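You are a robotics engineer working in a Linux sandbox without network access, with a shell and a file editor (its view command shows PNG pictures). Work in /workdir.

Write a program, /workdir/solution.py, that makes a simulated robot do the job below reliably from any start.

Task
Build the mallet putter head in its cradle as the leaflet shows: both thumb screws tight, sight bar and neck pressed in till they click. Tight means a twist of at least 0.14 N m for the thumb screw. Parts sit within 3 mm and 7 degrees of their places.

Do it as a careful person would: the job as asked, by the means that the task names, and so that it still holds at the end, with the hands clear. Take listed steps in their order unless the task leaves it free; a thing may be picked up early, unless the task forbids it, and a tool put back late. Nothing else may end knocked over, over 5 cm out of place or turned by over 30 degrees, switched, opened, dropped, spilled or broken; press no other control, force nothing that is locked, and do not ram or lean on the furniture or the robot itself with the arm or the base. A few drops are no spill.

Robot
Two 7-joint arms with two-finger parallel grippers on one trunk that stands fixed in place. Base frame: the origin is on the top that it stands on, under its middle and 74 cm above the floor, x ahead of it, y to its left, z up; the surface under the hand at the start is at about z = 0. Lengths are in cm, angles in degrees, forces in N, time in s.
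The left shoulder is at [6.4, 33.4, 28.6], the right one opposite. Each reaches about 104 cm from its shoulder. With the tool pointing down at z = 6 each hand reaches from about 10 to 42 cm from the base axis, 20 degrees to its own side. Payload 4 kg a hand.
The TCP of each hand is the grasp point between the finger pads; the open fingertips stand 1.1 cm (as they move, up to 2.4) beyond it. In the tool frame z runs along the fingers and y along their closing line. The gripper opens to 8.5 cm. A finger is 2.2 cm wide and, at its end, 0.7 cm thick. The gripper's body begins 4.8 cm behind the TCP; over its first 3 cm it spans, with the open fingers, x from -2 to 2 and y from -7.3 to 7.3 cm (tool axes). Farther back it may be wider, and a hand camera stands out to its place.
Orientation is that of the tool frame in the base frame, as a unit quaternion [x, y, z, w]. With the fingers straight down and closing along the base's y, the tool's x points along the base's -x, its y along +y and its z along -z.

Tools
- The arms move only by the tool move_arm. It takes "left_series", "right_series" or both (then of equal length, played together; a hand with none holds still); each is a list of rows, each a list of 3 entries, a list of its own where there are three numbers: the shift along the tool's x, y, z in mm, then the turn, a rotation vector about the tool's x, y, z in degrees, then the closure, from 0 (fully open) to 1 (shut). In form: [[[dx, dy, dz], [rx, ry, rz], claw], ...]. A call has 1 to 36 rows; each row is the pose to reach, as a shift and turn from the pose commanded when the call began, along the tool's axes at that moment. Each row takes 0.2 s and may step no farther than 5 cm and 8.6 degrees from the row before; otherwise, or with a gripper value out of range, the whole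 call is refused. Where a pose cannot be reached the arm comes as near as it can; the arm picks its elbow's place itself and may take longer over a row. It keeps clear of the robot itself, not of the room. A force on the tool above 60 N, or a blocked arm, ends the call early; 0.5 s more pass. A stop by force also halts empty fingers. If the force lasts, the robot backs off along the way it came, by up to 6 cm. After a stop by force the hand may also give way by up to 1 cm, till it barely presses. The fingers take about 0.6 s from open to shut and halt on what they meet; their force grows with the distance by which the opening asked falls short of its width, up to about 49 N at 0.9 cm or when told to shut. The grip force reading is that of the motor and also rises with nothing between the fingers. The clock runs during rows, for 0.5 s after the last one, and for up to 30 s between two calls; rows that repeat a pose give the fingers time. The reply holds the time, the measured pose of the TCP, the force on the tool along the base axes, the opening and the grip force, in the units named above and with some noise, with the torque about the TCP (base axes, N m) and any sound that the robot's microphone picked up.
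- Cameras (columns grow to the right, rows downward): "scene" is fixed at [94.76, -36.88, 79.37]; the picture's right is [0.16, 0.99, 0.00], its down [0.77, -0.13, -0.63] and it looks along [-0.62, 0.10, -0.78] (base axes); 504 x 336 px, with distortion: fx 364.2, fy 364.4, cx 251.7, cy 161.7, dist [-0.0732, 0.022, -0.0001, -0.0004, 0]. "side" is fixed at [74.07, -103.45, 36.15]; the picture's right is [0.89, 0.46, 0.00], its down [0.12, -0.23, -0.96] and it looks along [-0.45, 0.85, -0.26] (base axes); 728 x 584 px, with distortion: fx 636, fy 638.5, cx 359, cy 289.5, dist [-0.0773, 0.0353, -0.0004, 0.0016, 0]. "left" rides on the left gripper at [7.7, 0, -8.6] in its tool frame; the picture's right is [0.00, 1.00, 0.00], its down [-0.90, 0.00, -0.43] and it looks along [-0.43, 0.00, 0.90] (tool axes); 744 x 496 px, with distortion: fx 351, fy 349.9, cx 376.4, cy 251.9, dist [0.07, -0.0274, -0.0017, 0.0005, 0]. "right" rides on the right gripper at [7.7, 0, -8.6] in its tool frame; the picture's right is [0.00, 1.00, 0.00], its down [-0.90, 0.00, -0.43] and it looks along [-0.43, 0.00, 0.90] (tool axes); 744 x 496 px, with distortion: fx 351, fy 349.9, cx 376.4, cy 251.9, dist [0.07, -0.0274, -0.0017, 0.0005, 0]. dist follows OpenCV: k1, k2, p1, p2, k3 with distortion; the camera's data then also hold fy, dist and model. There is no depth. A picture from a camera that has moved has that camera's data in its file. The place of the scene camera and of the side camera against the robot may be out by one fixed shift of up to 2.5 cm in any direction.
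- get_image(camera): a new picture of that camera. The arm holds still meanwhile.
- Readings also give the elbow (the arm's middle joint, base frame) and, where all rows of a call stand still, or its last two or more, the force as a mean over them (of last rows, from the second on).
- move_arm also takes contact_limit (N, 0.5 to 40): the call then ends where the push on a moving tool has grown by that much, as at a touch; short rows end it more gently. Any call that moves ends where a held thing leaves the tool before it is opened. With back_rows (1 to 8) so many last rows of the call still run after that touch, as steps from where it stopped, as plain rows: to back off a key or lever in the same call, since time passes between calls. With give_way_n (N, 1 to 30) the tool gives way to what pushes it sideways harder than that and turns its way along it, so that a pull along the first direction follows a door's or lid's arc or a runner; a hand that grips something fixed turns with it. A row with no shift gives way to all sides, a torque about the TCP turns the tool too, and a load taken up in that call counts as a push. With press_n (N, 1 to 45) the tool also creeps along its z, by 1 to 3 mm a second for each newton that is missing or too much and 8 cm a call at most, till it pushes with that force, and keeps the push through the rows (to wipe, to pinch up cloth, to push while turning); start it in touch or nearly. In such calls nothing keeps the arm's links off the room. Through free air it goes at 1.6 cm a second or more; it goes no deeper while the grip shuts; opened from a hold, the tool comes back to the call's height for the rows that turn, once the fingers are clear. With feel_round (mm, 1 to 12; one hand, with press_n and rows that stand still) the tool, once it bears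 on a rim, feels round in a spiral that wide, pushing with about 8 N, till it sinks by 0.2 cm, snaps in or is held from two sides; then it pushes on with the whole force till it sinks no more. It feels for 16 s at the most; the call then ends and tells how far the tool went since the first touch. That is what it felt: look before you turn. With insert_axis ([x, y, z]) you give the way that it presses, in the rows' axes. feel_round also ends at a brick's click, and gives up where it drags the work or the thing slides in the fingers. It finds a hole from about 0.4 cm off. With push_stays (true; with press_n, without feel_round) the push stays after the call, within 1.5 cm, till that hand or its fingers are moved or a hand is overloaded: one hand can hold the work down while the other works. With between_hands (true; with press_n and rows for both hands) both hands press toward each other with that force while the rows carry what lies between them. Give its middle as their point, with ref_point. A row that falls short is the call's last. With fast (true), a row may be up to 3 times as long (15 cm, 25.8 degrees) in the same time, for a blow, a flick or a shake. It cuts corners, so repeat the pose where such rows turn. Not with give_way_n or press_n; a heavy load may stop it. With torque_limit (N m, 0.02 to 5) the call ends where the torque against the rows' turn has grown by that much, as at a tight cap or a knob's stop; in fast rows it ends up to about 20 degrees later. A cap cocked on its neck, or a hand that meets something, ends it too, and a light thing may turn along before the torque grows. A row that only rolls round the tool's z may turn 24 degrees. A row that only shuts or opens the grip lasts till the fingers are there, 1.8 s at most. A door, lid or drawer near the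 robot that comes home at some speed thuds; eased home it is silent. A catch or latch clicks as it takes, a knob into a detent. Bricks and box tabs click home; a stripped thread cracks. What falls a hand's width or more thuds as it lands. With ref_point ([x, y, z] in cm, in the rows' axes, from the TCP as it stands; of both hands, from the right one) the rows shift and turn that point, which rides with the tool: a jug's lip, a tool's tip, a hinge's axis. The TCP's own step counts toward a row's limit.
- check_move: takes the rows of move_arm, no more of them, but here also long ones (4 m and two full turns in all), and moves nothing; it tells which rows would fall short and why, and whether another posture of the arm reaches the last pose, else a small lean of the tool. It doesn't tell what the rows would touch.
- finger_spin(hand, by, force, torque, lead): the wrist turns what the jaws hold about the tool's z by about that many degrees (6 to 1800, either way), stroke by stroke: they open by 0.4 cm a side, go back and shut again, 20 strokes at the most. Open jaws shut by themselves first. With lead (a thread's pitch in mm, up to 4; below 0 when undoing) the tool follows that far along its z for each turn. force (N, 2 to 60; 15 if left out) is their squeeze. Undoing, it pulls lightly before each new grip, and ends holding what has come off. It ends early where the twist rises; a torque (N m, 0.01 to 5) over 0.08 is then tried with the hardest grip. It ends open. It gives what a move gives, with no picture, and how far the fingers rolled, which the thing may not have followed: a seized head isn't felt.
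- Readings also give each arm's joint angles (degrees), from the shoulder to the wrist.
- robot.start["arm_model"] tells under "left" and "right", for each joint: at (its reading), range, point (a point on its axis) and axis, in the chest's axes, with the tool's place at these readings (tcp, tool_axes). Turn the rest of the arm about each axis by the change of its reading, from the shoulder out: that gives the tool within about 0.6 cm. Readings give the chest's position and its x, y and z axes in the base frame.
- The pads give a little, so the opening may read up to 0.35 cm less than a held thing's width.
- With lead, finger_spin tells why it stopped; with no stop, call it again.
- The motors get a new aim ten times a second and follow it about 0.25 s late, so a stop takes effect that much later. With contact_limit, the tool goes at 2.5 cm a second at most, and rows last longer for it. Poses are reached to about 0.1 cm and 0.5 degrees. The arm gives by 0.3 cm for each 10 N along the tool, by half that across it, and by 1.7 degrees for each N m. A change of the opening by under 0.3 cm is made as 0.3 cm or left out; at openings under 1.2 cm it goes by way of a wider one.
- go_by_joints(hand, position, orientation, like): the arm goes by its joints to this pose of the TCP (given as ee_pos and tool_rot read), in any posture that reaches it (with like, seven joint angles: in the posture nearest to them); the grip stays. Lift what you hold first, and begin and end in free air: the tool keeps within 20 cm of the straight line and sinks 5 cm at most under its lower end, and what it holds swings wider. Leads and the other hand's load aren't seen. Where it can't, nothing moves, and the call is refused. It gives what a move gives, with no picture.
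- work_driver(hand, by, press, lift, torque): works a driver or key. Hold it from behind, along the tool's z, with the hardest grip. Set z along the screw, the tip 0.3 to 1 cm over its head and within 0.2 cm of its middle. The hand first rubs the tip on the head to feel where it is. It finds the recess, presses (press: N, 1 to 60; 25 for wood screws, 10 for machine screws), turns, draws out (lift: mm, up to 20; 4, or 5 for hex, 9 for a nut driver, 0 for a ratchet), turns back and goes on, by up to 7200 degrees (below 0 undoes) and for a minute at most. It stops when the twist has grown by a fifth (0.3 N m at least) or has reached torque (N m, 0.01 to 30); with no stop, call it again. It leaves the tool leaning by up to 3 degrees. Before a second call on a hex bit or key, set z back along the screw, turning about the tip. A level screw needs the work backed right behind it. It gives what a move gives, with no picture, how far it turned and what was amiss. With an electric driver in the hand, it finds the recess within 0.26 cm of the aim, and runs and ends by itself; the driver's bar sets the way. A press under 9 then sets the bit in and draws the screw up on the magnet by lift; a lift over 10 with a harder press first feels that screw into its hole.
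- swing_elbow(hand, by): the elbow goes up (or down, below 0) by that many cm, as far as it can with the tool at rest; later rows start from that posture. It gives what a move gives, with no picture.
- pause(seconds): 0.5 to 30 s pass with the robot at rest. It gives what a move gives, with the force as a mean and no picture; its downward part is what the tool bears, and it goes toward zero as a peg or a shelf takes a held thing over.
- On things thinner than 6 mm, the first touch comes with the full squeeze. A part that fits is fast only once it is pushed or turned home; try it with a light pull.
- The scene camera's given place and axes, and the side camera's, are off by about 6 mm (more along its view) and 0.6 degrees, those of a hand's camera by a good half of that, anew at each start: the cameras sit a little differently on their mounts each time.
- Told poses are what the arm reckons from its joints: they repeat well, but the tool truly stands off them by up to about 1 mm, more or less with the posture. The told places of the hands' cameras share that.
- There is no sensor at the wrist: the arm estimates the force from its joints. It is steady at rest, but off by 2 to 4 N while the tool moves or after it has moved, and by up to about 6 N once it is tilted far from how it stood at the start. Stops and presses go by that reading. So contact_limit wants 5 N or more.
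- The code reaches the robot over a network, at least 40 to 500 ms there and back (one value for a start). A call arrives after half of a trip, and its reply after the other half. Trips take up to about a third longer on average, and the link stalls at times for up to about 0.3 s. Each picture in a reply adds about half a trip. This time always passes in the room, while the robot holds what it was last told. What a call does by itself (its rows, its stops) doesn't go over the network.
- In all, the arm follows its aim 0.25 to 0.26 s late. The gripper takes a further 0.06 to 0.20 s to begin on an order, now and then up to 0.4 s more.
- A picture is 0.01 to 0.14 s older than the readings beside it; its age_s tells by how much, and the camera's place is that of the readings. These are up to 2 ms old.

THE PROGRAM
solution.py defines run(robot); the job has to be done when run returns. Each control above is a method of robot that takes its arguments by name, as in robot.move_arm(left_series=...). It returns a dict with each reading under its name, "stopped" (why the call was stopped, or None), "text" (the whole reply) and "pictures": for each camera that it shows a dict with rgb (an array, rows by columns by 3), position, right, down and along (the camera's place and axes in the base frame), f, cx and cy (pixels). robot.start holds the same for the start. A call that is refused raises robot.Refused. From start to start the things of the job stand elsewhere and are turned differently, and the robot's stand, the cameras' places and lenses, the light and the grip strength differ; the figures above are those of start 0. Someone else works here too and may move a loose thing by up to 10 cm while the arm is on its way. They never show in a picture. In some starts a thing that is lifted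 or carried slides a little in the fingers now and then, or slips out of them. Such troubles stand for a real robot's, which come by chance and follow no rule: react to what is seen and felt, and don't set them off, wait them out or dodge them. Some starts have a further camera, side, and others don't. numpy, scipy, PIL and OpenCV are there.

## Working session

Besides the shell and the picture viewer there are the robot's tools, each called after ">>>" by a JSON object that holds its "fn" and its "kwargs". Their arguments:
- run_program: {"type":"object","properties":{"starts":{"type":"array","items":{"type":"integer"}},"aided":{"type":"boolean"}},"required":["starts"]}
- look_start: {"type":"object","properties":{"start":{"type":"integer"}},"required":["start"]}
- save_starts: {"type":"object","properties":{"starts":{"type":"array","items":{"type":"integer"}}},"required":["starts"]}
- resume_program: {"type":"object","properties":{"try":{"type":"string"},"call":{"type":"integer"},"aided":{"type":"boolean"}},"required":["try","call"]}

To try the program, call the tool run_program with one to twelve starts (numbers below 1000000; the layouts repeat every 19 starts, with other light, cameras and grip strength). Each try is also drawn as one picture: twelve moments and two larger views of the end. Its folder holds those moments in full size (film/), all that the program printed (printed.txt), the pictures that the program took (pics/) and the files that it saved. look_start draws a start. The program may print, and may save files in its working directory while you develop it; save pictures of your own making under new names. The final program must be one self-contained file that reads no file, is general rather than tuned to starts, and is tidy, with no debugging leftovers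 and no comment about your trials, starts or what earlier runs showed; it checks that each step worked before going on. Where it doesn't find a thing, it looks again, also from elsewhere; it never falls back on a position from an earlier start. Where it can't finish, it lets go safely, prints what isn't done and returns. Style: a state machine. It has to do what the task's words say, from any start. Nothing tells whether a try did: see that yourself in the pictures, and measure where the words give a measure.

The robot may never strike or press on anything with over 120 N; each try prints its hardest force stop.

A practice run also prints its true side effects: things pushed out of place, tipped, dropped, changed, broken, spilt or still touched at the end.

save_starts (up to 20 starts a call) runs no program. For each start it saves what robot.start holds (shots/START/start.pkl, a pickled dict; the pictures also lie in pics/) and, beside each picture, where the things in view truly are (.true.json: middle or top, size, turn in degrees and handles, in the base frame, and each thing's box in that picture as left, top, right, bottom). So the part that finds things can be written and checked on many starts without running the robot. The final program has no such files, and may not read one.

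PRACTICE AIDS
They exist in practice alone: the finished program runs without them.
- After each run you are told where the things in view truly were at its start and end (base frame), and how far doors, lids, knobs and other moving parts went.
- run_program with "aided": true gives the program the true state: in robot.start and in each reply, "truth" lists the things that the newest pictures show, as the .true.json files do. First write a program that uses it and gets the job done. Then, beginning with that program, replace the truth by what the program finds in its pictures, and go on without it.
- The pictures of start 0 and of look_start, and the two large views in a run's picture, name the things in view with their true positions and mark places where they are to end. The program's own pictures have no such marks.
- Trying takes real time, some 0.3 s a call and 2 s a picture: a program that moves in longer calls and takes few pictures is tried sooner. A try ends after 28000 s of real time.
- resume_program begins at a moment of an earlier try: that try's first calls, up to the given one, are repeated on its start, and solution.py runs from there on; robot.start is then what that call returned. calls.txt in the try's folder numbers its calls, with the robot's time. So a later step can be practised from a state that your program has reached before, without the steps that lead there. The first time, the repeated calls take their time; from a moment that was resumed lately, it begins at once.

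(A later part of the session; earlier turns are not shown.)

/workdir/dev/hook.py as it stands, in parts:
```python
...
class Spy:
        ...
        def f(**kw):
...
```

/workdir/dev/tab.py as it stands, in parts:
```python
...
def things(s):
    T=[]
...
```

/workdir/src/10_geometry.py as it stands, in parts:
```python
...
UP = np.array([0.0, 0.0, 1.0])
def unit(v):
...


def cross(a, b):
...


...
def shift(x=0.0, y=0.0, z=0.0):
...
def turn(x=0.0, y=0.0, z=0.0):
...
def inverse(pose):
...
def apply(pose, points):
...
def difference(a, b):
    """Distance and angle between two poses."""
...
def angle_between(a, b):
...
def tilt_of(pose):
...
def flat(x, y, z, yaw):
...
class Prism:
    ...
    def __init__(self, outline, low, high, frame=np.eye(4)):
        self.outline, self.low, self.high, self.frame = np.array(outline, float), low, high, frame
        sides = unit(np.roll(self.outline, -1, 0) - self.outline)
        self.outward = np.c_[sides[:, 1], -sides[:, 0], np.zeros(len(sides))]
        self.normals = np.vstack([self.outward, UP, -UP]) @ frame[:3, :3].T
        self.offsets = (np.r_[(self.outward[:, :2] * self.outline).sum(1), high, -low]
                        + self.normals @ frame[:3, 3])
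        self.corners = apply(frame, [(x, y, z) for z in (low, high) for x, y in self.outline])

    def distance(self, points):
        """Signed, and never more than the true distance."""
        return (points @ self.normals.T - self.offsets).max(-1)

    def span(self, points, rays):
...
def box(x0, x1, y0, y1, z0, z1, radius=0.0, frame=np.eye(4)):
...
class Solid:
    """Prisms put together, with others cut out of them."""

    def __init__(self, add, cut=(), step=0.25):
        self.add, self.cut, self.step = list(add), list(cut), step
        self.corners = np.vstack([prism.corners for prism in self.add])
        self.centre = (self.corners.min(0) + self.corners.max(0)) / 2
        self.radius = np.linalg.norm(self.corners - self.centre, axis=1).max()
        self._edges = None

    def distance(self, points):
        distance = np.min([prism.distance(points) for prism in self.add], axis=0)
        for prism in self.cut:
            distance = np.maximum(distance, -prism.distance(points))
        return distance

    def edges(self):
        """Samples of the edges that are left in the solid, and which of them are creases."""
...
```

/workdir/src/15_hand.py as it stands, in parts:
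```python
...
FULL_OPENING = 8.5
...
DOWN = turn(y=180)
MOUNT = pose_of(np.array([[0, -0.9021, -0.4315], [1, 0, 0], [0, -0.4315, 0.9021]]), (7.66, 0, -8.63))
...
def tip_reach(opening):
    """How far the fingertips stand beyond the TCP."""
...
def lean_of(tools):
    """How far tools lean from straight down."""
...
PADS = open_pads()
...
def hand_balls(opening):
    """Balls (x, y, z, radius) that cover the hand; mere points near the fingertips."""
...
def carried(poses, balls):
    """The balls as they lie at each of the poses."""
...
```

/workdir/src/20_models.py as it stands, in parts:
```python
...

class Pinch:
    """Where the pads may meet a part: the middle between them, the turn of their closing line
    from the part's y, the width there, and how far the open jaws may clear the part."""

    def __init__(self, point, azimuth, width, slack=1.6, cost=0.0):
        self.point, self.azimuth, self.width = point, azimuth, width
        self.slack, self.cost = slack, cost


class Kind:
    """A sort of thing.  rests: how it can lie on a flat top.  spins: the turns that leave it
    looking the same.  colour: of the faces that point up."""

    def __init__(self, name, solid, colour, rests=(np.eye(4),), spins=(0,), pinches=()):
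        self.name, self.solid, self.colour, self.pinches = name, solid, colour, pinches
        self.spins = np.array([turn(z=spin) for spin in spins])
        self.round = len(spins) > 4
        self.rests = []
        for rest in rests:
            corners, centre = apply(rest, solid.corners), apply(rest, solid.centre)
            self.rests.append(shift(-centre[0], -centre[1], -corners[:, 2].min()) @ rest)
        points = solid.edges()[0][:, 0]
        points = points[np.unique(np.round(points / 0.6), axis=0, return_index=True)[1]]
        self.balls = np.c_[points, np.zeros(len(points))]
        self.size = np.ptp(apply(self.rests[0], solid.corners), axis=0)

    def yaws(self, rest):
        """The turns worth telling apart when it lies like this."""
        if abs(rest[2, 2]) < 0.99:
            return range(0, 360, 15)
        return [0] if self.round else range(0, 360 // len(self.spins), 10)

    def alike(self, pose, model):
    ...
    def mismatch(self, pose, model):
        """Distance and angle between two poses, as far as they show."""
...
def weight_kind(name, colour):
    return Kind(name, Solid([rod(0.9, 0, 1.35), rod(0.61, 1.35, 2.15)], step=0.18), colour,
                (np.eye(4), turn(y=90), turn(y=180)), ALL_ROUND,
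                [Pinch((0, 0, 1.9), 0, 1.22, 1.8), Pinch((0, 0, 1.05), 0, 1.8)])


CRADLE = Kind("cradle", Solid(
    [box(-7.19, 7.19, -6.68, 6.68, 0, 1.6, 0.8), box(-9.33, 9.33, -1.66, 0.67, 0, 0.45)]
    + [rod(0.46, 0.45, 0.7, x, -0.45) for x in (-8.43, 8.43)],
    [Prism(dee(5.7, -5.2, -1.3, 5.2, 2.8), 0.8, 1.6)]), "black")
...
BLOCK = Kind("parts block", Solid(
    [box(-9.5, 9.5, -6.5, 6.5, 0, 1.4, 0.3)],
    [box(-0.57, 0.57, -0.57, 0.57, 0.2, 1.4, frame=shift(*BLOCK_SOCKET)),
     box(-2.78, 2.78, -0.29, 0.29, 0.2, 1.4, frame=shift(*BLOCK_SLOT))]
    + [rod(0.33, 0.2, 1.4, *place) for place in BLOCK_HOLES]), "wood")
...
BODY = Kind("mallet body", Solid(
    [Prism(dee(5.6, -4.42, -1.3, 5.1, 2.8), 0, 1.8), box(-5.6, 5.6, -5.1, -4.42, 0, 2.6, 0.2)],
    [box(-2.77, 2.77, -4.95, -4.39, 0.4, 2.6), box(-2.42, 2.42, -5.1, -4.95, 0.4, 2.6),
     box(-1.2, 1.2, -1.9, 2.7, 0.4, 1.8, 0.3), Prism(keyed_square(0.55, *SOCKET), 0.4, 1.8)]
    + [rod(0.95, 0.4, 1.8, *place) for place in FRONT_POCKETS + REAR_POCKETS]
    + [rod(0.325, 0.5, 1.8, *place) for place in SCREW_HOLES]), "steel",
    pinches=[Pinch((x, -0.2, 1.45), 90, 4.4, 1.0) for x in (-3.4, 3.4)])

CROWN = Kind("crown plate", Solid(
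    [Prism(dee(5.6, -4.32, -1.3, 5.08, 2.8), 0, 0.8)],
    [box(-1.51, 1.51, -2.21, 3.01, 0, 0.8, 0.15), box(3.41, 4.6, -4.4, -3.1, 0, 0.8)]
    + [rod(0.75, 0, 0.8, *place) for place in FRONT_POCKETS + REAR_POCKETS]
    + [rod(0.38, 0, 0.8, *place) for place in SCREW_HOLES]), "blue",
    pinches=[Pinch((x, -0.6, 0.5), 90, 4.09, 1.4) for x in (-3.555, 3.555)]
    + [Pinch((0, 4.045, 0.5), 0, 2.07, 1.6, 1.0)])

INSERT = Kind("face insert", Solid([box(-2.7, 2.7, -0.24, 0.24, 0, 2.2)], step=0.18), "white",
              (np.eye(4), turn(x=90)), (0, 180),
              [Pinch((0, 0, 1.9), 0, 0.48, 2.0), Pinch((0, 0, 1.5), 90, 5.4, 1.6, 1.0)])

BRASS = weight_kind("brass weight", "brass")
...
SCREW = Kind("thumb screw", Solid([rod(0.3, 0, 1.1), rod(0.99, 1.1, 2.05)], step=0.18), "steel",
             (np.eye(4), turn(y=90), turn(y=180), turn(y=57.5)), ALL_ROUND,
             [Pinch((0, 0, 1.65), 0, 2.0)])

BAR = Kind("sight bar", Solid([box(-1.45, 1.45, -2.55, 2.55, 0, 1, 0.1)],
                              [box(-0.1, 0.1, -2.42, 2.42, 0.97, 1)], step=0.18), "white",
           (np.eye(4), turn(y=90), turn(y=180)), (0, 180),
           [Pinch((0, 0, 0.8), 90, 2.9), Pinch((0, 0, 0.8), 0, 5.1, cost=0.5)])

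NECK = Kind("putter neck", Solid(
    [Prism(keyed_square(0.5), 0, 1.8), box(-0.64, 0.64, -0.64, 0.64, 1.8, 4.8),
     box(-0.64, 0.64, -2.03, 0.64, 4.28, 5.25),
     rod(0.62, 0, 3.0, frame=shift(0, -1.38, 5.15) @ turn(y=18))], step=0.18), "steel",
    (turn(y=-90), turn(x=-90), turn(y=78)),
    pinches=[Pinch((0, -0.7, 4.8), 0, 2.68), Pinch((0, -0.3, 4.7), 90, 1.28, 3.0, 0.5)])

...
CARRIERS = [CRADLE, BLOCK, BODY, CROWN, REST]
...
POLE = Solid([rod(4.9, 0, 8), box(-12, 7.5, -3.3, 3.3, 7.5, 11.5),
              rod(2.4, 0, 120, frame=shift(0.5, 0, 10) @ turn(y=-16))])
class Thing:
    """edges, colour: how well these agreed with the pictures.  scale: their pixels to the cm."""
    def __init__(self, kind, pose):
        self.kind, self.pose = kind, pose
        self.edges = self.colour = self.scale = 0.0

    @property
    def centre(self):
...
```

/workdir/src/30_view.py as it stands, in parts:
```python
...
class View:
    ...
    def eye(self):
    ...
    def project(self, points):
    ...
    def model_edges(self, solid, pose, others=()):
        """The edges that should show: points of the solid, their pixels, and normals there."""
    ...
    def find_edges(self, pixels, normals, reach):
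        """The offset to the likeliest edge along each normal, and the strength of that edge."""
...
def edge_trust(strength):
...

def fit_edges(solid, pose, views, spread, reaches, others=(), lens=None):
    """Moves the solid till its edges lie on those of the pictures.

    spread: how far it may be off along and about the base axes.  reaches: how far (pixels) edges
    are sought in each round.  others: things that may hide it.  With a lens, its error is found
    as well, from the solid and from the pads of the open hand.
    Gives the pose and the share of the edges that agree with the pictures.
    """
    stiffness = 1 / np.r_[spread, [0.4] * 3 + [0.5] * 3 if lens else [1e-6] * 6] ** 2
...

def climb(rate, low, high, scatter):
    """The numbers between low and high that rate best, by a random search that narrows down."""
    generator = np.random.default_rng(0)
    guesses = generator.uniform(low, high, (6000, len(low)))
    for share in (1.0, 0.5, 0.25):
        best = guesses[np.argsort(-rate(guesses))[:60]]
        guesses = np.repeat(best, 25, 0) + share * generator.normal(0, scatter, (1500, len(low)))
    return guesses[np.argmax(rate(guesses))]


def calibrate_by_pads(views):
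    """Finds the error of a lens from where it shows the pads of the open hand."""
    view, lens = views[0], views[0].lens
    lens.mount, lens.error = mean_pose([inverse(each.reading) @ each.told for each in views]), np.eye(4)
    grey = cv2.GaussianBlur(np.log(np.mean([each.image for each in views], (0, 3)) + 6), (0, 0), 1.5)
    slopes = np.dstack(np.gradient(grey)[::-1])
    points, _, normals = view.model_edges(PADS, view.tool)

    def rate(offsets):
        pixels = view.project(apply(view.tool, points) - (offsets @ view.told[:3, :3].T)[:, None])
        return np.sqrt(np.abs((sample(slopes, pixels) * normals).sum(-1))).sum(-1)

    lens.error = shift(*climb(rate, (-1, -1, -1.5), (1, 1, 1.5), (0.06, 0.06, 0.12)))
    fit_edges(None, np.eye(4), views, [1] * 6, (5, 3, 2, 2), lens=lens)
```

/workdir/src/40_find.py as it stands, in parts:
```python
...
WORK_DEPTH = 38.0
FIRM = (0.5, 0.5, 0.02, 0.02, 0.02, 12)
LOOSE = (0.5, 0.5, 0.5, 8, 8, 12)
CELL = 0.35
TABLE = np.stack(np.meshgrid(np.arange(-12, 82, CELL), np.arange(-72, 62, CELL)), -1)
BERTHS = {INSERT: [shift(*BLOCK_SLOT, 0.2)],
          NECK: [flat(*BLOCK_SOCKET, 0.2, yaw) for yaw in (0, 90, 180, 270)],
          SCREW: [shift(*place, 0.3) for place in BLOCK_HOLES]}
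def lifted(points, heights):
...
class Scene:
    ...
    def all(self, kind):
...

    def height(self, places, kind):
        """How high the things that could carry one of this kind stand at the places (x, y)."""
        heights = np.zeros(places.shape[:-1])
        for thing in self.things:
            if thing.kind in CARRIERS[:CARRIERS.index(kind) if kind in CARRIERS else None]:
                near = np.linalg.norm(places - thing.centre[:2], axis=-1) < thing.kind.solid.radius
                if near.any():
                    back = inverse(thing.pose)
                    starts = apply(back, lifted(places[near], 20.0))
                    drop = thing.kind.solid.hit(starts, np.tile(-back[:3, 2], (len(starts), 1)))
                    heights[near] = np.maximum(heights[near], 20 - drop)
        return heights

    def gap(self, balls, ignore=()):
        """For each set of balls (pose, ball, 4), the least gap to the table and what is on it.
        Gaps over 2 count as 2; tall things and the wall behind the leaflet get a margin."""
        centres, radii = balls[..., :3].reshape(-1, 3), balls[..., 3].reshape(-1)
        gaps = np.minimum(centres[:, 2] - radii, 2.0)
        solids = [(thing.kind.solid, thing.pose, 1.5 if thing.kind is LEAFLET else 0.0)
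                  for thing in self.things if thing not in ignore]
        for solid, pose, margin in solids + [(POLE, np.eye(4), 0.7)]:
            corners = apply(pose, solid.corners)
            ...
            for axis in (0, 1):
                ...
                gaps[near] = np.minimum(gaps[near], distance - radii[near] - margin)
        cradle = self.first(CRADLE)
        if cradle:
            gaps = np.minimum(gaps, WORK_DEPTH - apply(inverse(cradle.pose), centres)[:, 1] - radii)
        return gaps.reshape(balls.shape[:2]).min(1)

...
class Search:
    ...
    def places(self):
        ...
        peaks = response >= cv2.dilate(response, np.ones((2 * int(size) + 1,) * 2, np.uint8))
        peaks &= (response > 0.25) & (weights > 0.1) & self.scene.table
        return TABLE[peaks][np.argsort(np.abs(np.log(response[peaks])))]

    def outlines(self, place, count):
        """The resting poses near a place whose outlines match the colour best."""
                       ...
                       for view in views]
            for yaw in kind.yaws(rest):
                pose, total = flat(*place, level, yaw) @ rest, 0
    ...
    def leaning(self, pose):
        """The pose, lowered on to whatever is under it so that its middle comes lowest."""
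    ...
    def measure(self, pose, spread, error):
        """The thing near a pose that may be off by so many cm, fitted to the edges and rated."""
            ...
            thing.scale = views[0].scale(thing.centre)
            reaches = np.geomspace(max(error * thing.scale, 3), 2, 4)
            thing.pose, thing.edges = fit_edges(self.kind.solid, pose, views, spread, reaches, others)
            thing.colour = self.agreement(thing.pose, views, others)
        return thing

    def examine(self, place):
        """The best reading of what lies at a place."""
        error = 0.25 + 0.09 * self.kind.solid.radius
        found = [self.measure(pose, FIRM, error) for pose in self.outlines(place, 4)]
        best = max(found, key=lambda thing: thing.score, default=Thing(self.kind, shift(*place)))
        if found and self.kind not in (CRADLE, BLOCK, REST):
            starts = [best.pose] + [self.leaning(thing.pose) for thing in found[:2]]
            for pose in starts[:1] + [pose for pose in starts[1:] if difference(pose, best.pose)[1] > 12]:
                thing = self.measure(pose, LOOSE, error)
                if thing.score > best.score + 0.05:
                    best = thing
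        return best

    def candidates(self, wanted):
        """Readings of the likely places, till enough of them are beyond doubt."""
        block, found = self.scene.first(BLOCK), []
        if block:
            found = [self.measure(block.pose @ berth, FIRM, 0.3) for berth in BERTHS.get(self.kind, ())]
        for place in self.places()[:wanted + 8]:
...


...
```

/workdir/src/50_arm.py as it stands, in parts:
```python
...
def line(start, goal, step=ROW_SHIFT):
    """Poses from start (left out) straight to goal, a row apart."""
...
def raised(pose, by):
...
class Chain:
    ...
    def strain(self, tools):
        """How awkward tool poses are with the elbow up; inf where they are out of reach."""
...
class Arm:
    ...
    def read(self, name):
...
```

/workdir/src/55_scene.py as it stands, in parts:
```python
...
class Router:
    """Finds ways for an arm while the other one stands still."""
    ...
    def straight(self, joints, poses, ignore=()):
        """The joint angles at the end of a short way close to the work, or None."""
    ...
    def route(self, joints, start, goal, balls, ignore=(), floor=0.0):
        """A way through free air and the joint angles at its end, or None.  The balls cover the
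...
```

```bash
cd /workdir && python3 - <<'E'
p='/workdir/src/30_view.py'; s=open(p).read()
a=s.index('def fit_edges('); b=s.index('def climb(')
s=s[:a]+'''def fit_edges(things, views, spread, reaches, others=(), axes=np.eye(3), lens=None):
    """Moves the things as one body till their edges lie on those of the pictures, and gives the
    share of the edges that then agree.

    spread: how far they may be off along and about the axes.  reaches: how far (pixels) edges are
    sought in each round.  others: things that may hide them.  With a lens, its error is found as
    well, from the things and from the pads of the open hand.
    """
    stiffness = 1 / np.r_[spread, [0.4] * 3 + [0.5] * 3 if lens else [1e-6] * 6] ** 2
    moved = np.zeros(12)
    for reach in reaches:
        found = []
        for view, thing in itertools.product(views, things + [None] * bool(lens)):
            points, pixels, normals = view.model_edges(PADS, view.tool) if thing is None else view.model_edges(
                thing.kind.solid, thing.pose, [other for other in (*things, *others) if other is not thing])
            if len(points) > 3:
                offsets, strength = view.find_edges(pixels, normals, reach)
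                found.append((view, thing, points, pixels + offsets[:, None] * normals, normals,
                              edge_trust(strength)))
        if not found:
            return 0.0
        trust = np.concatenate([entry[-1] for entry in found])
        for width in (0.6 * reach, 0.4 * reach, 0.25 * reach):
            centre = things[0].centre if things else np.zeros(3)
            rows, gaps = [], []
            for view, thing, points, targets, normals, _ in found:
                world, camera = apply(thing.pose if thing else view.tool, points), view.pose
                local = apply(inverse(camera), world)
                slope = normals * view.focal / local[:, 2:]
                slope = np.c_[slope, -(slope * local[:, :2]).sum(1) / local[:, 2]]
                push = slope @ camera[:3, :3].T * bool(thing)
                rows.append(np.c_[push @ axes, np.radians(cross(world - centre, push)) @ axes,
                                  -slope, -np.radians(cross(local, slope))])
                gaps.append(((targets - view.project(world)) * normals).sum(1))
            rows, gaps = np.vstack(rows), np.concatenate(gaps)
            weights = trust / (1 + (gaps / width) ** 2) ** 2 / (2 * width) ** 2
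            step = np.linalg.solve(rows.T @ (rows * weights[:, None]) + np.diag(stiffness),
                                   rows.T @ (weights * gaps) - stiffness * moved)
            moved += step
            motion = shift(*centre + axes @ step[:3]) @ turn(*axes @ step[3:6]) @ shift(*-centre)
            for thing in things:
                thing.pose = motion @ thing.pose
            if lens:
                lens.error = lens.error @ shift(*step[6:9]) @ turn(*step[9:])
    return float(np.mean(trust / (1 + gaps ** 4)))


def reaches_for(error, scale):
    """Rounds of an edge fit that may start so many cm off, at so many pixels to the cm."""
    return np.r_[np.geomspace(max(error * scale, 3), 2, 4), 2]


'''+s[b:]
s=s.replace("fit_edges(None, np.eye(4), views, [1] * 6, (5, 3, 2, 2), lens=lens)","fit_edges([], views, [1] * 6, (5, 3, 2, 2), lens=lens)")
open(p,'w').write(s)

p='/workdir/src/20_models.py'; s=open(p).read()
a=s.index('class Pinch:'); b=s.index('    def yaws(')
s=s[:a]+'''class Pinch:
    """Where the pads may meet a part.  point: the middle between the two patches that they may
    touch; patch: half its width and height; azimuth: the turn of the closing line from the
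    part's y; width: that of the part there."""

    def __init__(self, point, patch, azimuth, width, cost=0.0):
        self.frame, self.patch = shift(*point) @ turn(z=azimuth), patch
        self.width, self.cost = width, cost


class Kind:
    """A sort of thing.  colour: of the faces that point up.  rests: how it can lie on a flat top,
    the usual way first.  spins: the turns that leave it looking the same.  sink: how deep the
    fingers set it into its seat."""

    def __init__(self, name, solid, colour, rests=(np.eye(4),), spins=(0,), pinches=(), sink=0.0):
        self.name, self.solid, self.colour, self.pinches, self.sink = name, solid, colour, pinches, sink
        self.spins = np.array([turn(z=spin) for spin in spins])
        self.round = len(spins) > 4
        self.rests = []
        for rest in rests:
            corners, centre = apply(rest, solid.corners), apply(rest, solid.centre)
            self.rests.append(shift(-centre[0], -centre[1], -corners[:, 2].min()) @ rest)
        points = solid.edges()[0][:, 0]
        points = points[np.unique(np.round(points / 0.6), axis=0, return_index=True)[1]]
        self.balls = np.c_[points, np.zeros(len(points))]
        self.size = np.ptp(apply(self.rests[0], solid.corners), axis=0)

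'''+s[b:]
s=s.replace("[Pinch((0, 0, 1.9), 0, 1.22, 1.8), Pinch((0, 0, 1.05), 0, 1.8)])","[Pinch((0, 0, 1.8), (0.05, 0.35), 0, 1.22), Pinch((0, 0, 0.9), (0.05, 0.45), 0, 1.8)], 1.4)")
s=s.replace("pinches=[Pinch((x, -0.2, 1.45), 90, 4.4, 1.0) for x in (-3.4, 3.4)])","pinches=[Pinch((x, -0.2, 1.2), (1, 0.6), 90, 4.4) for x in (-3.4, 3.4)], sink=0.8)")
s=s.replace('''pinches=[Pinch((x, -0.6, 0.5), 90, 4.09, 1.4) for x in (-3.555, 3.555)]
    + [Pinch((0, 4.045, 0.5), 0, 2.07, 1.6, 1.0)])''','''pinches=[Pinch((x, -0.5, 0.45), (1, 0.35), 90, 4.09) for x in (-3.555, 3.555)]
    + [Pinch((0, 4.045, 0.45), (1, 0.35), 0, 2.07, 1.0)])''')
s=s.replace("[Pinch((0, 0, 1.9), 0, 0.48, 2.0), Pinch((0, 0, 1.5), 90, 5.4, 1.6, 1.0)])","[Pinch((0, 0, 1.8), (1, 0.4), 0, 0.48), Pinch((0, 0, 1.7), (0.24, 0.3), 90, 5.4, 1.0)], 1.4)")
s=s.replace("[Pinch((0, 0, 1.65), 0, 2.0)])","[Pinch((0, 0, 1.68), (0.05, 0.37), 0, 2.0)], 0.8)")
s=s.replace("[Pinch((0, 0, 0.8), 90, 2.9), Pinch((0, 0, 0.8), 0, 5.1, cost=0.5)])","[Pinch((0, 0, 0.6), (1, 0.4), 90, 2.9), Pinch((0, 0, 0.6), (1, 0.4), 0, 5.1)], 0.4)")
s=s.replace("pinches=[Pinch((0, -0.7, 4.8), 0, 2.68), Pinch((0, -0.3, 4.7), 90, 1.28, 3.0, 0.5)])","pinches=[Pinch((0, -0.7, 4.7), (0.64, 0.55), 0, 2.68), Pinch((0, 0, 4.5), (0.6, 0.7), 90, 1.28, 1.0)],\n    sink=1.8)")
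s=s.replace('''        self.edges = self.colour = self.scale = 0.0
''','''        self.edges = self.colour = self.scale = 0.0
        self.seated = False
''')
open(p,'w').write(s)

p='/workdir/src/40_find.py'; s=open(p).read()
s=s.replace('''            reaches = np.geomspace(max(error * thing.scale, 3), 2, 4)
            thing.pose, thing.edges = fit_edges(self.kind.solid, pose, views, spread, reaches, others)
''','''            thing.edges = fit_edges([thing], views, spread, reaches_for(error, thing.scale), others)
''')
a=s.index('    def examine('); b=s.index('    def candidates(')
s=s[:a]+'''    def examine(self, place):
        """The best reading of what lies at a place.  Unusual ways of lying need better proof."""
        kind, error = self.kind, 0.25 + 0.09 * self.kind.solid.radius
        found = [self.measure(pose, FIRM, error) for pose in self.outlines(place, 5)]
        found.sort(key=lambda thing: 0.1 * min(tilt_of(thing.pose), 90) / 9 / max(thing.scale, 1) - thing.score)
        if not found:
            return Thing(kind, shift(*place))
        best = found[0]
        if kind.pinches:
            starts = [pose for pose in (self.leaning(thing.pose) for thing in found[:2])
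                      if all(kind.mismatch(pose, thing.pose)[1] > 6 for thing in found[:2])]
            for pose in starts + [best.pose] * (kind in (CROWN, BAR)):
                thing = self.measure(pose, LOOSE, error)
                if thing.score > best.score + (0.0 if kind is CROWN else 0.04):
                    best = thing
        return best

'''+s[b:]
s=s.replace('''        peaks &= (response > 0.25) & (weights > 0.1) & self.scene.table
''','''        peaks &= (response > 0.25) & (weights > 0.1) & self.scene.table & (self.scene.depth(points) < 28)
''')
s=s.replace('''        cradle = self.first(CRADLE)
        if cradle:
            gaps = np.minimum(gaps, WORK_DEPTH - apply(inverse(cradle.pose), centres)[:, 1] - radii)
''','''        gaps = np.minimum(gaps, WORK_DEPTH - self.depth(centres) - radii)
''')
s=s.replace('''    def height(self, places''','''    def depth(self, points):
        """How far points are behind the cradle, towards the wall."""
        cradle = self.first(CRADLE)
        return apply(inverse(cradle.pose), points)[..., 1] if cradle else np.zeros(points.shape[:-1])

    def height(self, places''')
open(p,'w').write(s)
E
cat > src/60_plan.py <<'E'


# ------------------------------------------------------------------------------------------------
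# Planning grips and transfers
# ------------------------------------------------------------------------------------------------

FINGER_MARGIN = 0.12
LEAST_SLACK = 0.8
STEEPEST = 67.0
TRAVEL_HEIGHT = 5.0


class Grip:
    """The pose of the tool in the frame of a part that it holds."""

    def __init__(self, pose, width, cost):
        self.pose, self.width, self.cost = pose, width, cost


@functools.lru_cache(maxsize=None)
def grips_of(kind):
    """For each pinch and slant, the grips that hold best and keep the fingers off the floor,
    as the part lies in any one way or in any two."""
    floors = [rest[2] for rest in kind.rests] + [np.array([0, 0, 1, -kind.sink])]
    sides, depths = np.array(list(itertools.product(np.linspace(-0.9, 0.9, 13),
                                                    np.linspace(-0.2, 1.3, 31)))).T
    grips = []
    for pinch, slant in itertools.product(kind.pinches, range(-180, 180, 15)):
        aim = pinch.frame @ DOWN @ turn(y=slant)
        facing = [floor for floor in floors if abs(floor[:3] @ aim[:3, 1]) < 0.1
                  and angle_between(floor[:3], -aim[:3, 2]) < STEEPEST]
        if not facing:
            continue
        patch = apply(inverse(aim) @ pinch.frame, np.array(list(itertools.product(
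            np.linspace(-1, 1, 9), [0], np.linspace(-1, 1, 15)))) * (pinch.patch[0], 0, pinch.patch[1]))
        covered = ((np.abs(patch[:, 0] - sides[:, None]) < 1.05) & (patch[:, 2] < depths[:, None])).mean(1)
        costs = pinch.cost + 1.5 * (1 - covered) + 0.15 * np.abs(sides) + 0.1 * depths
        tools = np.array([aim @ shift(side, 0, depth - tip_reach(pinch.width))
                          for side, depth in zip(sides, depths)])
        shut, ajar = (carried(tools, hand_balls(pinch.width + slack)) for slack in (0.12, LEAST_SLACK))
        usable = covered > 0.25
        for balls, margin in ((shut, 0.02), (ajar, 0.1)):
            gaps = kind.solid.distance(balls[usable, :, :3]) - balls[usable, :, 3]
            usable[usable] = gaps.min(1) > margin
        above = [(shut[..., :3] @ floor[:3] + floor[3] - shut[..., 3]).min(1) > FINGER_MARGIN
                 for floor in facing]
        best = {np.argmin(np.where(usable & first & second, costs, np.inf))
                for first, second in itertools.combinations_with_replacement(above, 2)
                if (usable & first & second).any()}
        grips += [Grip(tools[k] @ turn(z=flip), pinch.width, costs[k]) for k in best for flip in (0, 180)]
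    return grips


def hover_of(tool):
    return raised(tool @ shift(z=-3), 3)


class Transfer:
    """One carrying of a thing by an arm.  The goal is the thing's pose at its end; rim: the height
    of the surface that it sinks into there, or that it is set on."""

    def __init__(self, arm, thing, grip, pick, place, rim):
        self.arm, self.thing, self.grip, self.pick, self.place, self.rim = arm, thing, grip, pick, place, rim
        self.goal = place @ inverse(grip.pose)
        self.to_seat = False

    def balls(self, held=None):
        """What the hand and its load take up; held: the thing's pose in the tool frame."""
        held = inverse(self.grip.pose) if held is None else held
        return np.vstack([hand_balls(self.grip.width), carried(held, self.thing.kind.balls)[0]])

    def above_goal(self):
        bottom = apply(self.goal, self.thing.kind.solid.corners)[:, 2].min()
        return raised(self.place, self.rim - bottom + (3.0 if self.thing.kind in CARRIERS else 2.0))


class Planner:
    """Plans with the arm that is not at work taken as parked."""

    def __init__(self, scene, arms, ignore=()):
        self.scene, self.arms, self.ignore = scene, arms, list(ignore)

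    def router(self, arm):
        return Router(self.scene, arm, next(other for other in self.arms if other is not arm).parked_balls)

    def holds(self, thing, pose):
        """The tool poses (spin, grip) that hold the thing at a pose, and their costs for each arm."""
        kind, grips = thing.kind, grips_of(thing.kind)
        if kind.round and 20 < tilt_of(pose) < 160:
            pose = pose @ turn(z=np.degrees(np.arctan2(pose[2, 1], pose[2, 0])))
        tools = (pose @ kind.spins)[:, None] @ np.array([grip.pose for grip in grips])
        leans, slopes = lean_of(tools), np.abs(tools[..., 2, 1])
        costs = np.where((leans < STEEPEST) & (slopes < (0.2 if kind.round else 0.6)),
                         (leans / 45) ** 2 + leans / 60, np.inf)
        strains = [arm.chain.strain(tools.reshape(-1, 4, 4)).reshape(costs.shape) for arm in self.arms]
        costs[np.isinf(np.min(strains, axis=0))] = np.inf
        ignore = self.ignore + [thing]
        for width in {grip.width for grip in grips}:
            for slack, lift in ((0.0, 0.0), (LEAST_SLACK, 0.0), (1.5, 0.5)):
                chosen = np.isfinite(costs) & [grip.width == width for grip in grips]
                if chosen.any():
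                    gaps = self.scene.gap(carried(shift(z=lift) @ tools[chosen], hand_balls(width + slack)), ignore)
                    costs[chosen] += 2 * np.clip(0.6 - gaps, 0, 1) if lift else np.where(gaps > 0.03, 0, np.inf)
        return tools, np.array([costs + strain for strain in strains])

    def pairings(self, thing, source, target):
        """For each arm and grip, the cost of the best transfer between two sets of holds."""
        idle = np.array([0.4 * arm.parked for arm in self.arms])[:, None]
        return source[1].min(1) + target[1].min(1) + idle + [grip.cost for grip in grips_of(thing.kind)]

    def transfers(self, thing, source, target, rim):
        """Costs and transfers between two sets of holds, for a few of the best grips of each arm."""
        totals, found = self.pairings(thing, source, target), []
        for a, arm in enumerate(self.arms):
            for g in np.argsort(totals[a])[:8]:
                if np.isinf(totals[a, g]):
                    break
                picks, places = source[0][:, g], target[0][:, g]
                turns = np.einsum("aij,bij->ab", picks[:, :3, :3], places[:, :3, :3])
                extra = [costs[a, :, g] - costs[a, :, g].min() for _, costs in (source, target)]
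                extra = extra[0][:, None] + extra[1] + 0.1 * (3 - turns)
                for _ in range(3):
                    i, j = np.unravel_index(np.argmin(extra), extra.shape)
                    if np.isfinite(extra[i, j]):
                        found.append((totals[a, g] + extra[i, j],
                                      Transfer(arm, thing, grips_of(thing.kind)[g], picks[i], places[j], rim)))
                        for axis, k in enumerate((i, j)):
                            spread = 2 if thing.kind.round and len(np.unique(np.nonzero(np.isfinite(extra))[axis])) > 5 else -1
                            for near in range(k - spread, k + spread + 1):
                                np.moveaxis(extra, axis, 0)[near % extra.shape[axis]] += 0.3
                        extra[i, j] = np.inf
        return found

    def feasible(self, transfer):
        """Plays the transfer through with the arm's kinematics."""
        arm, router = transfer.arm, self.router(transfer.arm)
        ignore = self.ignore + [transfer.thing]
        ajar = hand_balls(transfer.grip.width + LEAST_SLACK)
        hover, above = hover_of(transfer.pick), transfer.above_goal()
        entry, leaving = line(hover, transfer.pick, 1.0), line(transfer.place, hover_of(transfer.place), 1.0)
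        if self.scene.gap(carried(entry + leaving, ajar), ignore).min() < 0.03:
            return False
        way = router.route(arm.joints, arm.tool, hover, ajar, self.ignore, TRAVEL_HEIGHT)
        joints = way and router.straight(way[1], entry[1::2] + [raised(transfer.pick, 3)], ignore)
        if joints is None:
            return False
        way = router.route(joints, raised(transfer.pick, 3), above, transfer.balls(), ignore, TRAVEL_HEIGHT)
        return bool(way) and router.straight(way[1], [transfer.place] + leaving[1::2], ignore) is not None

    def free_spots(self, thing, near):
        """Places on the bare mat with room for the thing and the hand, and their costs."""
        scene, radius = self.scene, np.hypot(*thing.kind.size[:2]) / 2
        bare = scene.table.astype(np.uint8)
        for solid, pose in [(POLE, np.eye(4))] + [(other.kind.solid, other.pose) for other in scene.things
                                                  if other is not thing]:
            for prism in solid.add[:2] if solid is POLE else solid.add:
                outline = (apply(pose, prism.corners)[:, :2] - TABLE[0, 0]) / CELL
                cv2.fillConvexPoly(bare, cv2.convexHull(np.rint(outline).astype(np.int32)), 0)
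        room = CELL * cv2.distanceTransform(bare, cv2.DIST_L2, 5) - radius
        reach = np.array([np.linalg.norm(TABLE - arm.chain.base[:2], axis=-1) for arm in self.arms])
        costs = (0.4 * np.clip(5 - room, 0, None) + 0.01 * np.linalg.norm(TABLE - near[:2], axis=-1)
                 + 0.01 * np.linalg.norm(TABLE - thing.centre[:2], axis=-1) + 0.02 * np.abs(reach - 40).min(0))
        costs[(room < 1.5) | (reach.min(0) < 20) | (scene.depth(lifted(TABLE, 0.0)) > 14)] = np.inf
        spots = []
        while len(spots) < 10 and np.isfinite(costs.min()):
            best = np.unravel_index(np.argmin(costs), costs.shape)
            spots.append((costs[best], TABLE[best]))
            costs[np.linalg.norm(TABLE - TABLE[best], axis=-1) < 7] = np.inf
        return spots

    def stagings(self, thing, source, seat, rim):
        """Costs and transfers to a stand from which the seat is easier to reach."""
        kind, stands = thing.kind, []
        for cost, spot in self.free_spots(thing, seat[:3, 3]):
            for rest in kind.rests[:1] + kind.rests[-2:] * (tilt_of(thing.pose) > 100) if kind is not NECK else kind.rests[:1]:
                yaws = [0] if kind.round and abs(rest[2, 2]) > 0.99 else range(0, 360 // len(kind.spins[:2] if not kind.round else [0]), 45)
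                stands += [(cost, flat(*spot, 0, yaw) @ rest, 0.0) for yaw in yaws]
        block = self.scene.first(BLOCK)
        if kind is NECK and block and tilt_of(thing.pose) > 20:
            stands += [(1.0, block.pose @ berth, block.pose[2, 3] + 1.4) for berth in BERTHS[NECK]]
        final, rated = self.holds(thing, seat), []
        for cost, pose, level in stands:
            stand = self.holds(thing, pose)
            onward = min(self.pairings(thing, stand, final).min(), 12 + tilt_of(pose) / 15)
            rated.append((cost + onward, stand, level))
        rated.sort(key=lambda entry: entry[0] + self.pairings(thing, source, entry[1]).min())
        return [(cost + first, transfer) for cost, stand, level in rated[:6]
                for first, transfer in sorted(self.transfers(thing, source, stand, level), key=lambda e: e[0])[:8]]

    def first_feasible(self, options, banned):
        for cost, transfer in sorted(options, key=lambda option: option[0])[:60]:
            if not any(arm is transfer.arm and max(difference(tool, transfer.pick) / np.array((2, 20))) < 1
                       for arm, tool in banned) and self.feasible(transfer):
                transfer.cost = cost
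                return transfer
        return None

    def plan(self, thing, seat, rim, banned=(), aside=False):
        """The next transfer that brings the thing to its seat or nearer to that; or None."""
        source, options = self.holds(thing, thing.pose), []
        if not aside:
            options = [(cost + 1.5 * (lean_of(transfer.place) / 45) ** 2, transfer)
                       for cost, transfer in self.transfers(thing, source, self.holds(thing, seat), rim)]
            for _, transfer in options:
                transfer.to_seat = True
        return (self.first_feasible([option for option in options if option[0] < 4], banned)
                or self.first_feasible([option for option in options if option[0] >= 4]
                                       + self.stagings(thing, source, seat, rim), banned))

    def viewpoints(self, arm, point, distance, like):
        """Tool poses from which the arm's camera sees the point well, the handiest first."""
        aim = DOWN @ shift(*-apply(MOUNT, distance * unit((0, -0.06, 1))))
        leans = [(0, 0)] + list(itertools.product((18, 33), range(0, 360, 45)))
        tools = np.array([shift(*point) @ turn(z=way) @ turn(y=lean) @ turn(z=yaw - way) @ aim
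                          for lean, way in leans for yaw in range(0, 360, 20)])
        costs = (arm.chain.strain(tools) + lean_of(tools) / 12
                 + 0.15 * (3 - np.einsum("aij,ij->a", tools[:, :3, :3], like[:3, :3])))
        costs[self.scene.gap(carried(tools, hand_balls(FULL_OPENING))) < 1.5] = np.inf
        return [tools[k] for k in np.argsort(costs)[:25] if np.isfinite(costs[k])]
E
cat > dev/p1.py <<'E'
import sys; sys.path.insert(0,'/workdir/dev')
from dv import *
for k in (BODY,INSERT,BRASS,CROWN,SCREW,BAR,NECK):
    t=time.time(); G=grips_of(k); print(k.name,len(G),'%.1fs'%(time.time()-t))
    print('   '+' '.join('w%.1f/%d:%.2f(z%.2f)'%(g.width,round(np.degrees(np.arctan2(g.pose[0,2]+g.pose[1,2],-g.pose[2,2]))),g.cost,apply(g.pose,(0,0,tip_reach(g.width)))[2]) for g in G[::2]))
E
python3 dev/p1.py
```

```text
mallet body 8 2.3s
   w4.4/0:0.07(z0.55) w4.4/0:0.76(z1.20) w4.4/0:0.07(z0.55) w4.4/0:0.76(z1.20)
face insert 74 0.3s
   w0.5/45:0.10(z1.09) w0.5/30:1.12(z2.08) w0.5/30:0.11(z1.06) w0.5/15:0.11(z1.17) w0.5/15:0.86(z1.85) w0.5/0:0.32(z1.55) w0.5/0:0.05(z1.35) w0.5/-15:0.11(z1.17) w0.5/-15:0.86(z1.85) w0.5/-30:1.12(z2.08) w0.5/-30:0.11(z1.06) w0.5/-45:0.10(z1.09) w0.5/-60:1.22(z2.47) w0.5/-60:0.11(z1.25) w5.4/45:1.88(z2.30) w5.4/45:1.04(z1.42) w5.4/30:1.04(z1.35) w5.4/30:1.80(z2.06) w5.4/15:1.63(z1.80) w5.4/15:1.04(z1.31) w5.4/0:1.32(z1.50) w5.4/0:1.03(z1.35) w5.4/-15:1.63(z1.80) w5.4/-15:1.04(z1.31) w5.4/-30:1.80(z2.06) w5.4/-30:1.04(z1.35) w5.4/-45:1.88(z2.30) w5.4/-45:2.20(z1.10) w5.4/-45:1.04(z1.42) w5.4/-60:2.06(z2.48) w5.4/-60:2.02(z1.08) w5.4/-60:1.04(z1.50) w5.4/-75:1.74(z0.96) w5.4/-90:1.51(z1.70) w5.4/-105:1.74(z2.44) w5.4/-120:2.02(z2.32) w5.4/-135:2.20(z2.30)
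brass weight 100 1.7s
   w1.2/135:0.50(z2.65) w1.2/120:0.21(z2.67) w1.2/105:0.26(z2.62) w1.2/90:0.32(z2.55) w1.2/75:0.24(z2.49) w1.2/45:0.18(z2.15) w1.2/45:0.54(z1.41) w1.2/45:0.54(z2.33) w1.2/30:0.45(z2.08) w1.2/30:0.21(z1.66) w1.2/30:0.37(z1.40) w1.2/15:0.48(z1.84) w1.2/15:0.09(z1.38) w1.2/0:0.32(z1.60) w1.2/0:0.04(z1.45) w1.2/-15:0.09(z1.54) w1.2/-15:0.48(z1.84) w1.2/-30:0.21(z1.66) w1.2/-30:0.45(z2.08) w1.2/-45:0.54(z2.33) w1.2/-45:0.18(z2.15) w1.2/-60:0.55(z2.50) w1.2/-60:0.19(z2.32) w1.8/180:0.05(z1.40) w1.8/165:0.05(z1.33) w1.8/150:0.05(z1.29) w1.8/135:0.11(z1.50) w1.8/135:0.38(z1.25) w1.8/135:0.04(z1.18) w1.8/120:0.05(z1.03) w1.8/120:0.03(z1.05) w1.8/105:0.02(z0.95) w1.8/90:0.01(z0.90) w1.8/75:0.02(z0.85) w1.8/60:0.05(z0.77) w1.8/45:0.11(z0.94) w1.8/45:0.11(z0.30) w1.8/45:0.76(z0.90) w1.8/30:0.11(z0.74) w1.8/30:0.14(z0.21) w1.8/30:0.71(z0.71) w1.8/15:0.05(z0.47) w1.8/0:0.05(z0.40) w1.8/-15:0.05(z0.47) w1.8/-30:0.11(z0.74) w1.8/-45:0.11(z0.94) w1.8/-60:0.10(z1.14) w1.8/-135:0.04(z1.18) w1.8/-150:0.05(z1.29) w1.8/-165:0.05(z1.33)
crown plate 6 3.1s
   w4.1/0:0.28(z0.20) w4.1/0:0.28(z0.20) w2.1/0:1.36(z0.25)
thumb screw 64 1.1s
   w2.0/180:0.32(z1.93) w2.0/165:0.52(z1.64) w2.0/150:0.57(z1.36) w2.0/135:0.54(z1.15) w2.0/135:0.08(z2.10) w2.0/120:0.57(z0.98) w2.0/120:0.03(z1.81) w2.0/105:0.02(z1.72) w2.0/90:0.01(z1.68) w2.0/75:0.02(z1.64) w2.0/60:0.03(z1.56) w2.0/45:0.07(z1.26) w2.0/45:0.03(z1.47) w2.0/45:0.88(z1.72) w2.0/45:0.10(z1.79) w2.0/30:0.57(z1.52) w2.0/30:0.08(z1.23) w2.0/30:0.04(z1.38) w2.0/30:0.08(z1.53) w2.0/15:0.04(z1.29) w2.0/0:0.06(z1.28) w2.0/0:0.04(z1.28) w2.0/-15:0.04(z1.29) w2.0/-30:0.08(z1.53) w2.0/-30:0.04(z1.38) w2.0/-45:0.10(z1.79) w2.0/-45:0.03(z1.47) w2.0/-60:0.09(z1.94) w2.0/-60:0.03(z1.55) w2.0/-135:0.54(z1.15) w2.0/-150:0.57(z1.36) w2.0/-165:0.52(z1.64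)
sight bar 84 1.1s
   w2.9/180:0.32(z0.85) w2.9/165:0.78(z0.60) w2.9/150:1.12(z0.32) w2.9/120:1.22(z-0.07) w2.9/45:1.01(z0.92) w2.9/30:0.84(z0.66) w2.9/15:1.21(z0.80) w2.9/15:0.46(z0.41) w2.9/0:0.70(z0.55) w2.9/0:0.05(z0.15) w2.9/-15:1.21(z0.80) w2.9/-15:0.46(z0.41) w2.9/-30:0.84(z0.66) w2.9/-45:1.01(z0.92) w2.9/-60:0.98(z1.07) w2.9/-150:1.12(z0.32) w2.9/-165:0.78(z0.60) w5.1/180:0.23(z0.90) w5.1/165:0.78(z0.60) w5.1/150:1.12(z0.32) w5.1/135:0.15(z1.17) w5.1/120:1.22(z-0.07) w5.1/120:0.16(z1.23) w5.1/105:0.11(z0.88) w5.1/90:0.10(z0.60) w5.1/75:0.11(z0.32) w5.1/60:0.16(z-0.03) w5.1/45:0.15(z0.03) w5.1/45:0.97(z0.88) w5.1/30:0.84(z0.66) w5.1/30:0.12(z-0.05) w5.1/15:1.08(z0.79) w5.1/15:0.46(z0.41) w5.1/0:0.61(z0.50) w5.1/0:0.05(z0.15) w5.1/-15:1.08(z0.79) w5.1/-15:0.46(z0.41) w5.1/-30:0.84(z0.66) w5.1/-45:0.97(z0.88) w5.1/-60:0.98(z1.07) w5.1/-150:1.12(z0.32) w5.1/-165:0.78(z0.60)
putter neck 68 1.6s
   w2.7/120:0.09(z5.10) w2.7/105:0.08(z4.91) w2.7/90:0.07(z4.70) w2.7/75:0.08(z4.49) w2.7/60:0.98(z5.33) w2.7/60:0.09(z4.28) w2.7/45:0.09(z4.10) w2.7/30:0.09(z4.05) w2.7/30:0.08(z4.01) w2.7/15:0.07(z4.02) w2.7/0:0.06(z4.10) w2.7/-15:0.07(z4.02) w2.7/-30:0.08(z4.01) w2.7/-45:0.71(z4.13) w2.7/-45:0.09(z4.10) w2.7/-60:0.62(z4.03) w2.7/-60:0.09(z4.27) w2.7/-75:0.49(z4.17) w2.7/-90:0.22(z4.70) w2.7/-105:0.49(z5.23) w2.7/-120:0.62(z5.37) w2.7/-135:0.71(z5.27) w2.7/-150:0.70(z5.42) w1.3/135:1.92(z4.64) w1.3/120:1.71(z4.65) w1.3/105:1.53(z4.55) w1.3/90:1.22(z4.50) w1.3/75:1.51(z4.13) w1.3/60:1.87(z3.93) w1.3/0:1.51(z4.10) w1.3/-15:1.08(z3.68) w1.3/-30:1.09(z3.68) w1.3/-45:1.09(z3.83) w1.3/-60:1.09(z4.05)
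```

```bash
cd /workdir && python3 - <<'E'
p='/workdir/src/10_geometry.py'; s=open(p).read()
s=s.replace('''    def distance(self, points):
        """Signed, and never more than the true distance."""
        return (points @ self.normals.T - self.offsets).max(-1)
''','''    def distance(self, points, faces=slice(None)):
        """Signed, and never more than the true distance."""
        return (points @ self.normals[faces].T - self.offsets[faces]).max(-1)
''')
s=s.replace("np.vstack([self.outward, UP, -UP])","np.vstack([self.outward, -UP, UP])").replace(".sum(1), high, -low]",".sum(1), -low, high]")
s=s.replace('''    """Prisms put together, with others cut out of them."""''','''    """Prisms put together, with others cut out of them from above; from z = 0, right through."""''')
s=s.replace("distance = np.maximum(distance, -prism.distance(points))","distance = np.maximum(distance, -prism.distance(points, slice(-1 if prism.low else -2)))")
open(p,'w').write(s)
p='/workdir/src/20_models.py'; s=open(p).read()
s=s.replace('''box(-2.42, 2.42, -5.1, -4.95, 0.4, 2.6),
''','''box(-2.42, 2.42, -5.1, -4.95, 0.4, 2.6),
     box(-2.3, 2.3, -6, -3.5, 1.82, 3),
''')
s=s.replace('''    the usual way first.  spins: the turns that leave it looking the same.  sink: how deep the
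    fingers set it into its seat."""

    def __init__(self, name, solid, colour, rests=(np.eye(4),), spins=(0,), pinches=(), sink=0.0):
        self.name, self.solid, self.colour, self.pinches, self.sink = name, solid, colour, pinches, sink
''','''    the usual way first; it may be put down in the first few (stands).  spins: the turns that
    leave it looking the same.  sink: how deep the fingers set it into its seat."""

    def __init__(self, name, solid, colour, rests=(np.eye(4),), spins=(0,), pinches=(), sink=0.0,
                 stands=1):
        self.name, self.solid, self.colour = name, solid, colour
        self.pinches, self.sink, self.stands = pinches, sink, stands
''')
s=s.replace("0, 1.8)], 1.4)","0, 1.8)],\n                sink=1.4, stands=2)").replace("5.4, 1.0)], 1.4)","5.4, 1.0)],\n              sink=1.4)").replace("0, 2.0)], 0.8)","0, 2.0)], sink=0.8, stands=2)").replace("0, 5.1)], 0.4)","0, 5.1)],\n           sink=0.4, stands=2)")
s=s.replace('''    def yaws(self, rest):
        """The turns worth telling apart when it lies like this."""
        if abs(rest[2, 2]) < 0.99:
            return range(0, 360, 15)
        return [0] if self.round else range(0, 360 // len(self.spins), 10)
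''','''    def yaws(self, rest, step):
        """The turns worth telling apart when it lies like this."""
        if abs(rest[2, 2]) < 0.99:
            return range(0, 360, step)
        return [0] if self.round else range(0, 360 // len(self.spins), step)
''')
open(p,'w').write(s)
p='/workdir/src/40_find.py'; s=open(p).read()
s=s.replace("kind.yaws(rest)","kind.yaws(rest, 12)")
open(p,'w').write(s)
p='/workdir/src/60_plan.py'; s=open(p).read()
a=s.index("        kind, stands = thing.kind, []"); b=s.index("        block = self.scene.first(BLOCK)")
s=s[:a]+'''        kind = thing.kind
        stands = [(cost, flat(*spot, 0, yaw) @ rest, 0.0) for cost, spot in self.free_spots(thing, seat[:3, 3])
                  for rest in kind.rests[:kind.stands] for yaw in kind.yaws(rest, 45)]
'''+s[b:]
a=s.index("                        for axis, k in enumerate((i, j)):"); b=s.index("                        extra[i, j] = np.inf")
s=s[:a]+'''                        extra += 0.5 * (np.einsum("aij,ij->a", picks, picks[i] * TURNS) > 2.5)[:, None]
                        extra += 0.5 * (np.einsum("aij,ij->a", places, places[j] * TURNS) > 2.5)
'''+s[b:]
s=s.replace('''extra += 0.5 * (np.einsum("aij,ij->a", picks, picks[i] * TURNS) > 2.5)[:, None]''','''extra += 0.5 * (unlikeness(picks, picks[i:i + 1]) < 0.5)''')
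s=s.replace('''extra += 0.5 * (np.einsum("aij,ij->a", places, places[j] * TURNS) > 2.5)''','''extra += 0.5 * (unlikeness(places[j:j + 1], places) < 0.5)''')
s=s.replace('''                turns = np.einsum("aij,bij->ab", picks[:, :3, :3], places[:, :3, :3])
''','').replace("0.1 * (3 - turns)","0.1 * unlikeness(picks, places)")
s=s.replace('''        costs = (arm.chain.strain(tools) + lean_of(tools) / 12
                 + 0.15 * (3 - np.einsum("aij,ij->a", tools[:, :3, :3], like[:3, :3])))''','''        costs = arm.chain.strain(tools) + lean_of(tools) / 12 + 0.15 * unlikeness(like[None], tools)[0]''')
s=s.replace('''def hover_of(''','''def unlikeness(these, those):
    """For each pair of poses, from 0 where they are turned alike to 4 where half a turn apart."""
    return 3 - np.einsum("aij,bij->ab", these[:, :3, :3], those[:, :3, :3])


def hover_of(''')
open(p,'w').write(s)
E
python3 dev/p1.py | cut -c1-200; grep -n "spin\|click\|feel" -r runs/*/printed.txt | head
```

```text
mallet body 64 2.5s
   w4.4/45:1.18(z1.69) w4.4/45:0.66(z1.20) w4.4/30:0.51(z0.96) w4.4/30:1.06(z1.48) w4.4/15:0.32(z0.72) w4.4/15:0.78(z1.19) w4.4/0:0.52(z1.00) w4.4/0:0.07(z0.55) w4.4/-15:0.32(z0.72) w4.4/-15:0.78(z1.1
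face insert 74 0.3s
   w0.5/45:0.10(z1.09) w0.5/30:1.12(z2.08) w0.5/30:0.11(z1.06) w0.5/15:0.11(z1.17) w0.5/15:0.86(z1.85) w0.5/0:0.32(z1.55) w0.5/0:0.05(z1.35) w0.5/-15:0.11(z1.17) w0.5/-15:0.86(z1.85) w0.5/-30:1.12(z2.
brass weight 100 1.8s
   w1.2/135:0.50(z2.65) w1.2/120:0.21(z2.67) w1.2/105:0.26(z2.62) w1.2/90:0.32(z2.55) w1.2/75:0.24(z2.49) w1.2/45:0.18(z2.15) w1.2/45:0.54(z1.41) w1.2/45:0.54(z2.33) w1.2/30:0.45(z2.08) w1.2/30:0.21(z
crown plate 48 3.2s
   w4.1/45:1.17(z0.91) w4.1/30:1.07(z0.70) w4.1/15:0.65(z0.40) w4.1/0:0.19(z0.15) w4.1/-15:0.65(z0.40) w4.1/-30:1.07(z0.70) w4.1/-45:1.17(z0.91) w4.1/-60:1.17(z1.07) w4.1/45:1.17(z0.91) w4.1/30:1.07(z
thumb screw 64 1.1s
   w2.0/180:0.32(z1.93) w2.0/165:0.52(z1.64) w2.0/150:0.57(z1.36) w2.0/135:0.54(z1.15) w2.0/135:0.08(z2.10) w2.0/120:0.57(z0.98) w2.0/120:0.03(z1.81) w2.0/105:0.02(z1.72) w2.0/90:0.01(z1.68) w2.0/75:0
sight bar 84 1.0s
   w2.9/180:0.32(z0.85) w2.9/165:0.78(z0.60) w2.9/150:1.12(z0.32) w2.9/120:1.22(z-0.07) w2.9/45:1.01(z0.92) w2.9/30:0.84(z0.66) w2.9/15:1.21(z0.80) w2.9/15:0.46(z0.41) w2.9/0:0.70(z0.55) w2.9/0:0.05(z
putter neck 68 1.5s
   w2.7/120:0.09(z5.10) w2.7/105:0.08(z4.91) w2.7/90:0.07(z4.70) w2.7/75:0.08(z4.49) w2.7/60:0.98(z5.33) w2.7/60:0.09(z4.28) w2.7/45:0.09(z4.10) w2.7/30:0.09(z4.05) w2.7/30:0.08(z4.01) w2.7/15:0.07(z4
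```

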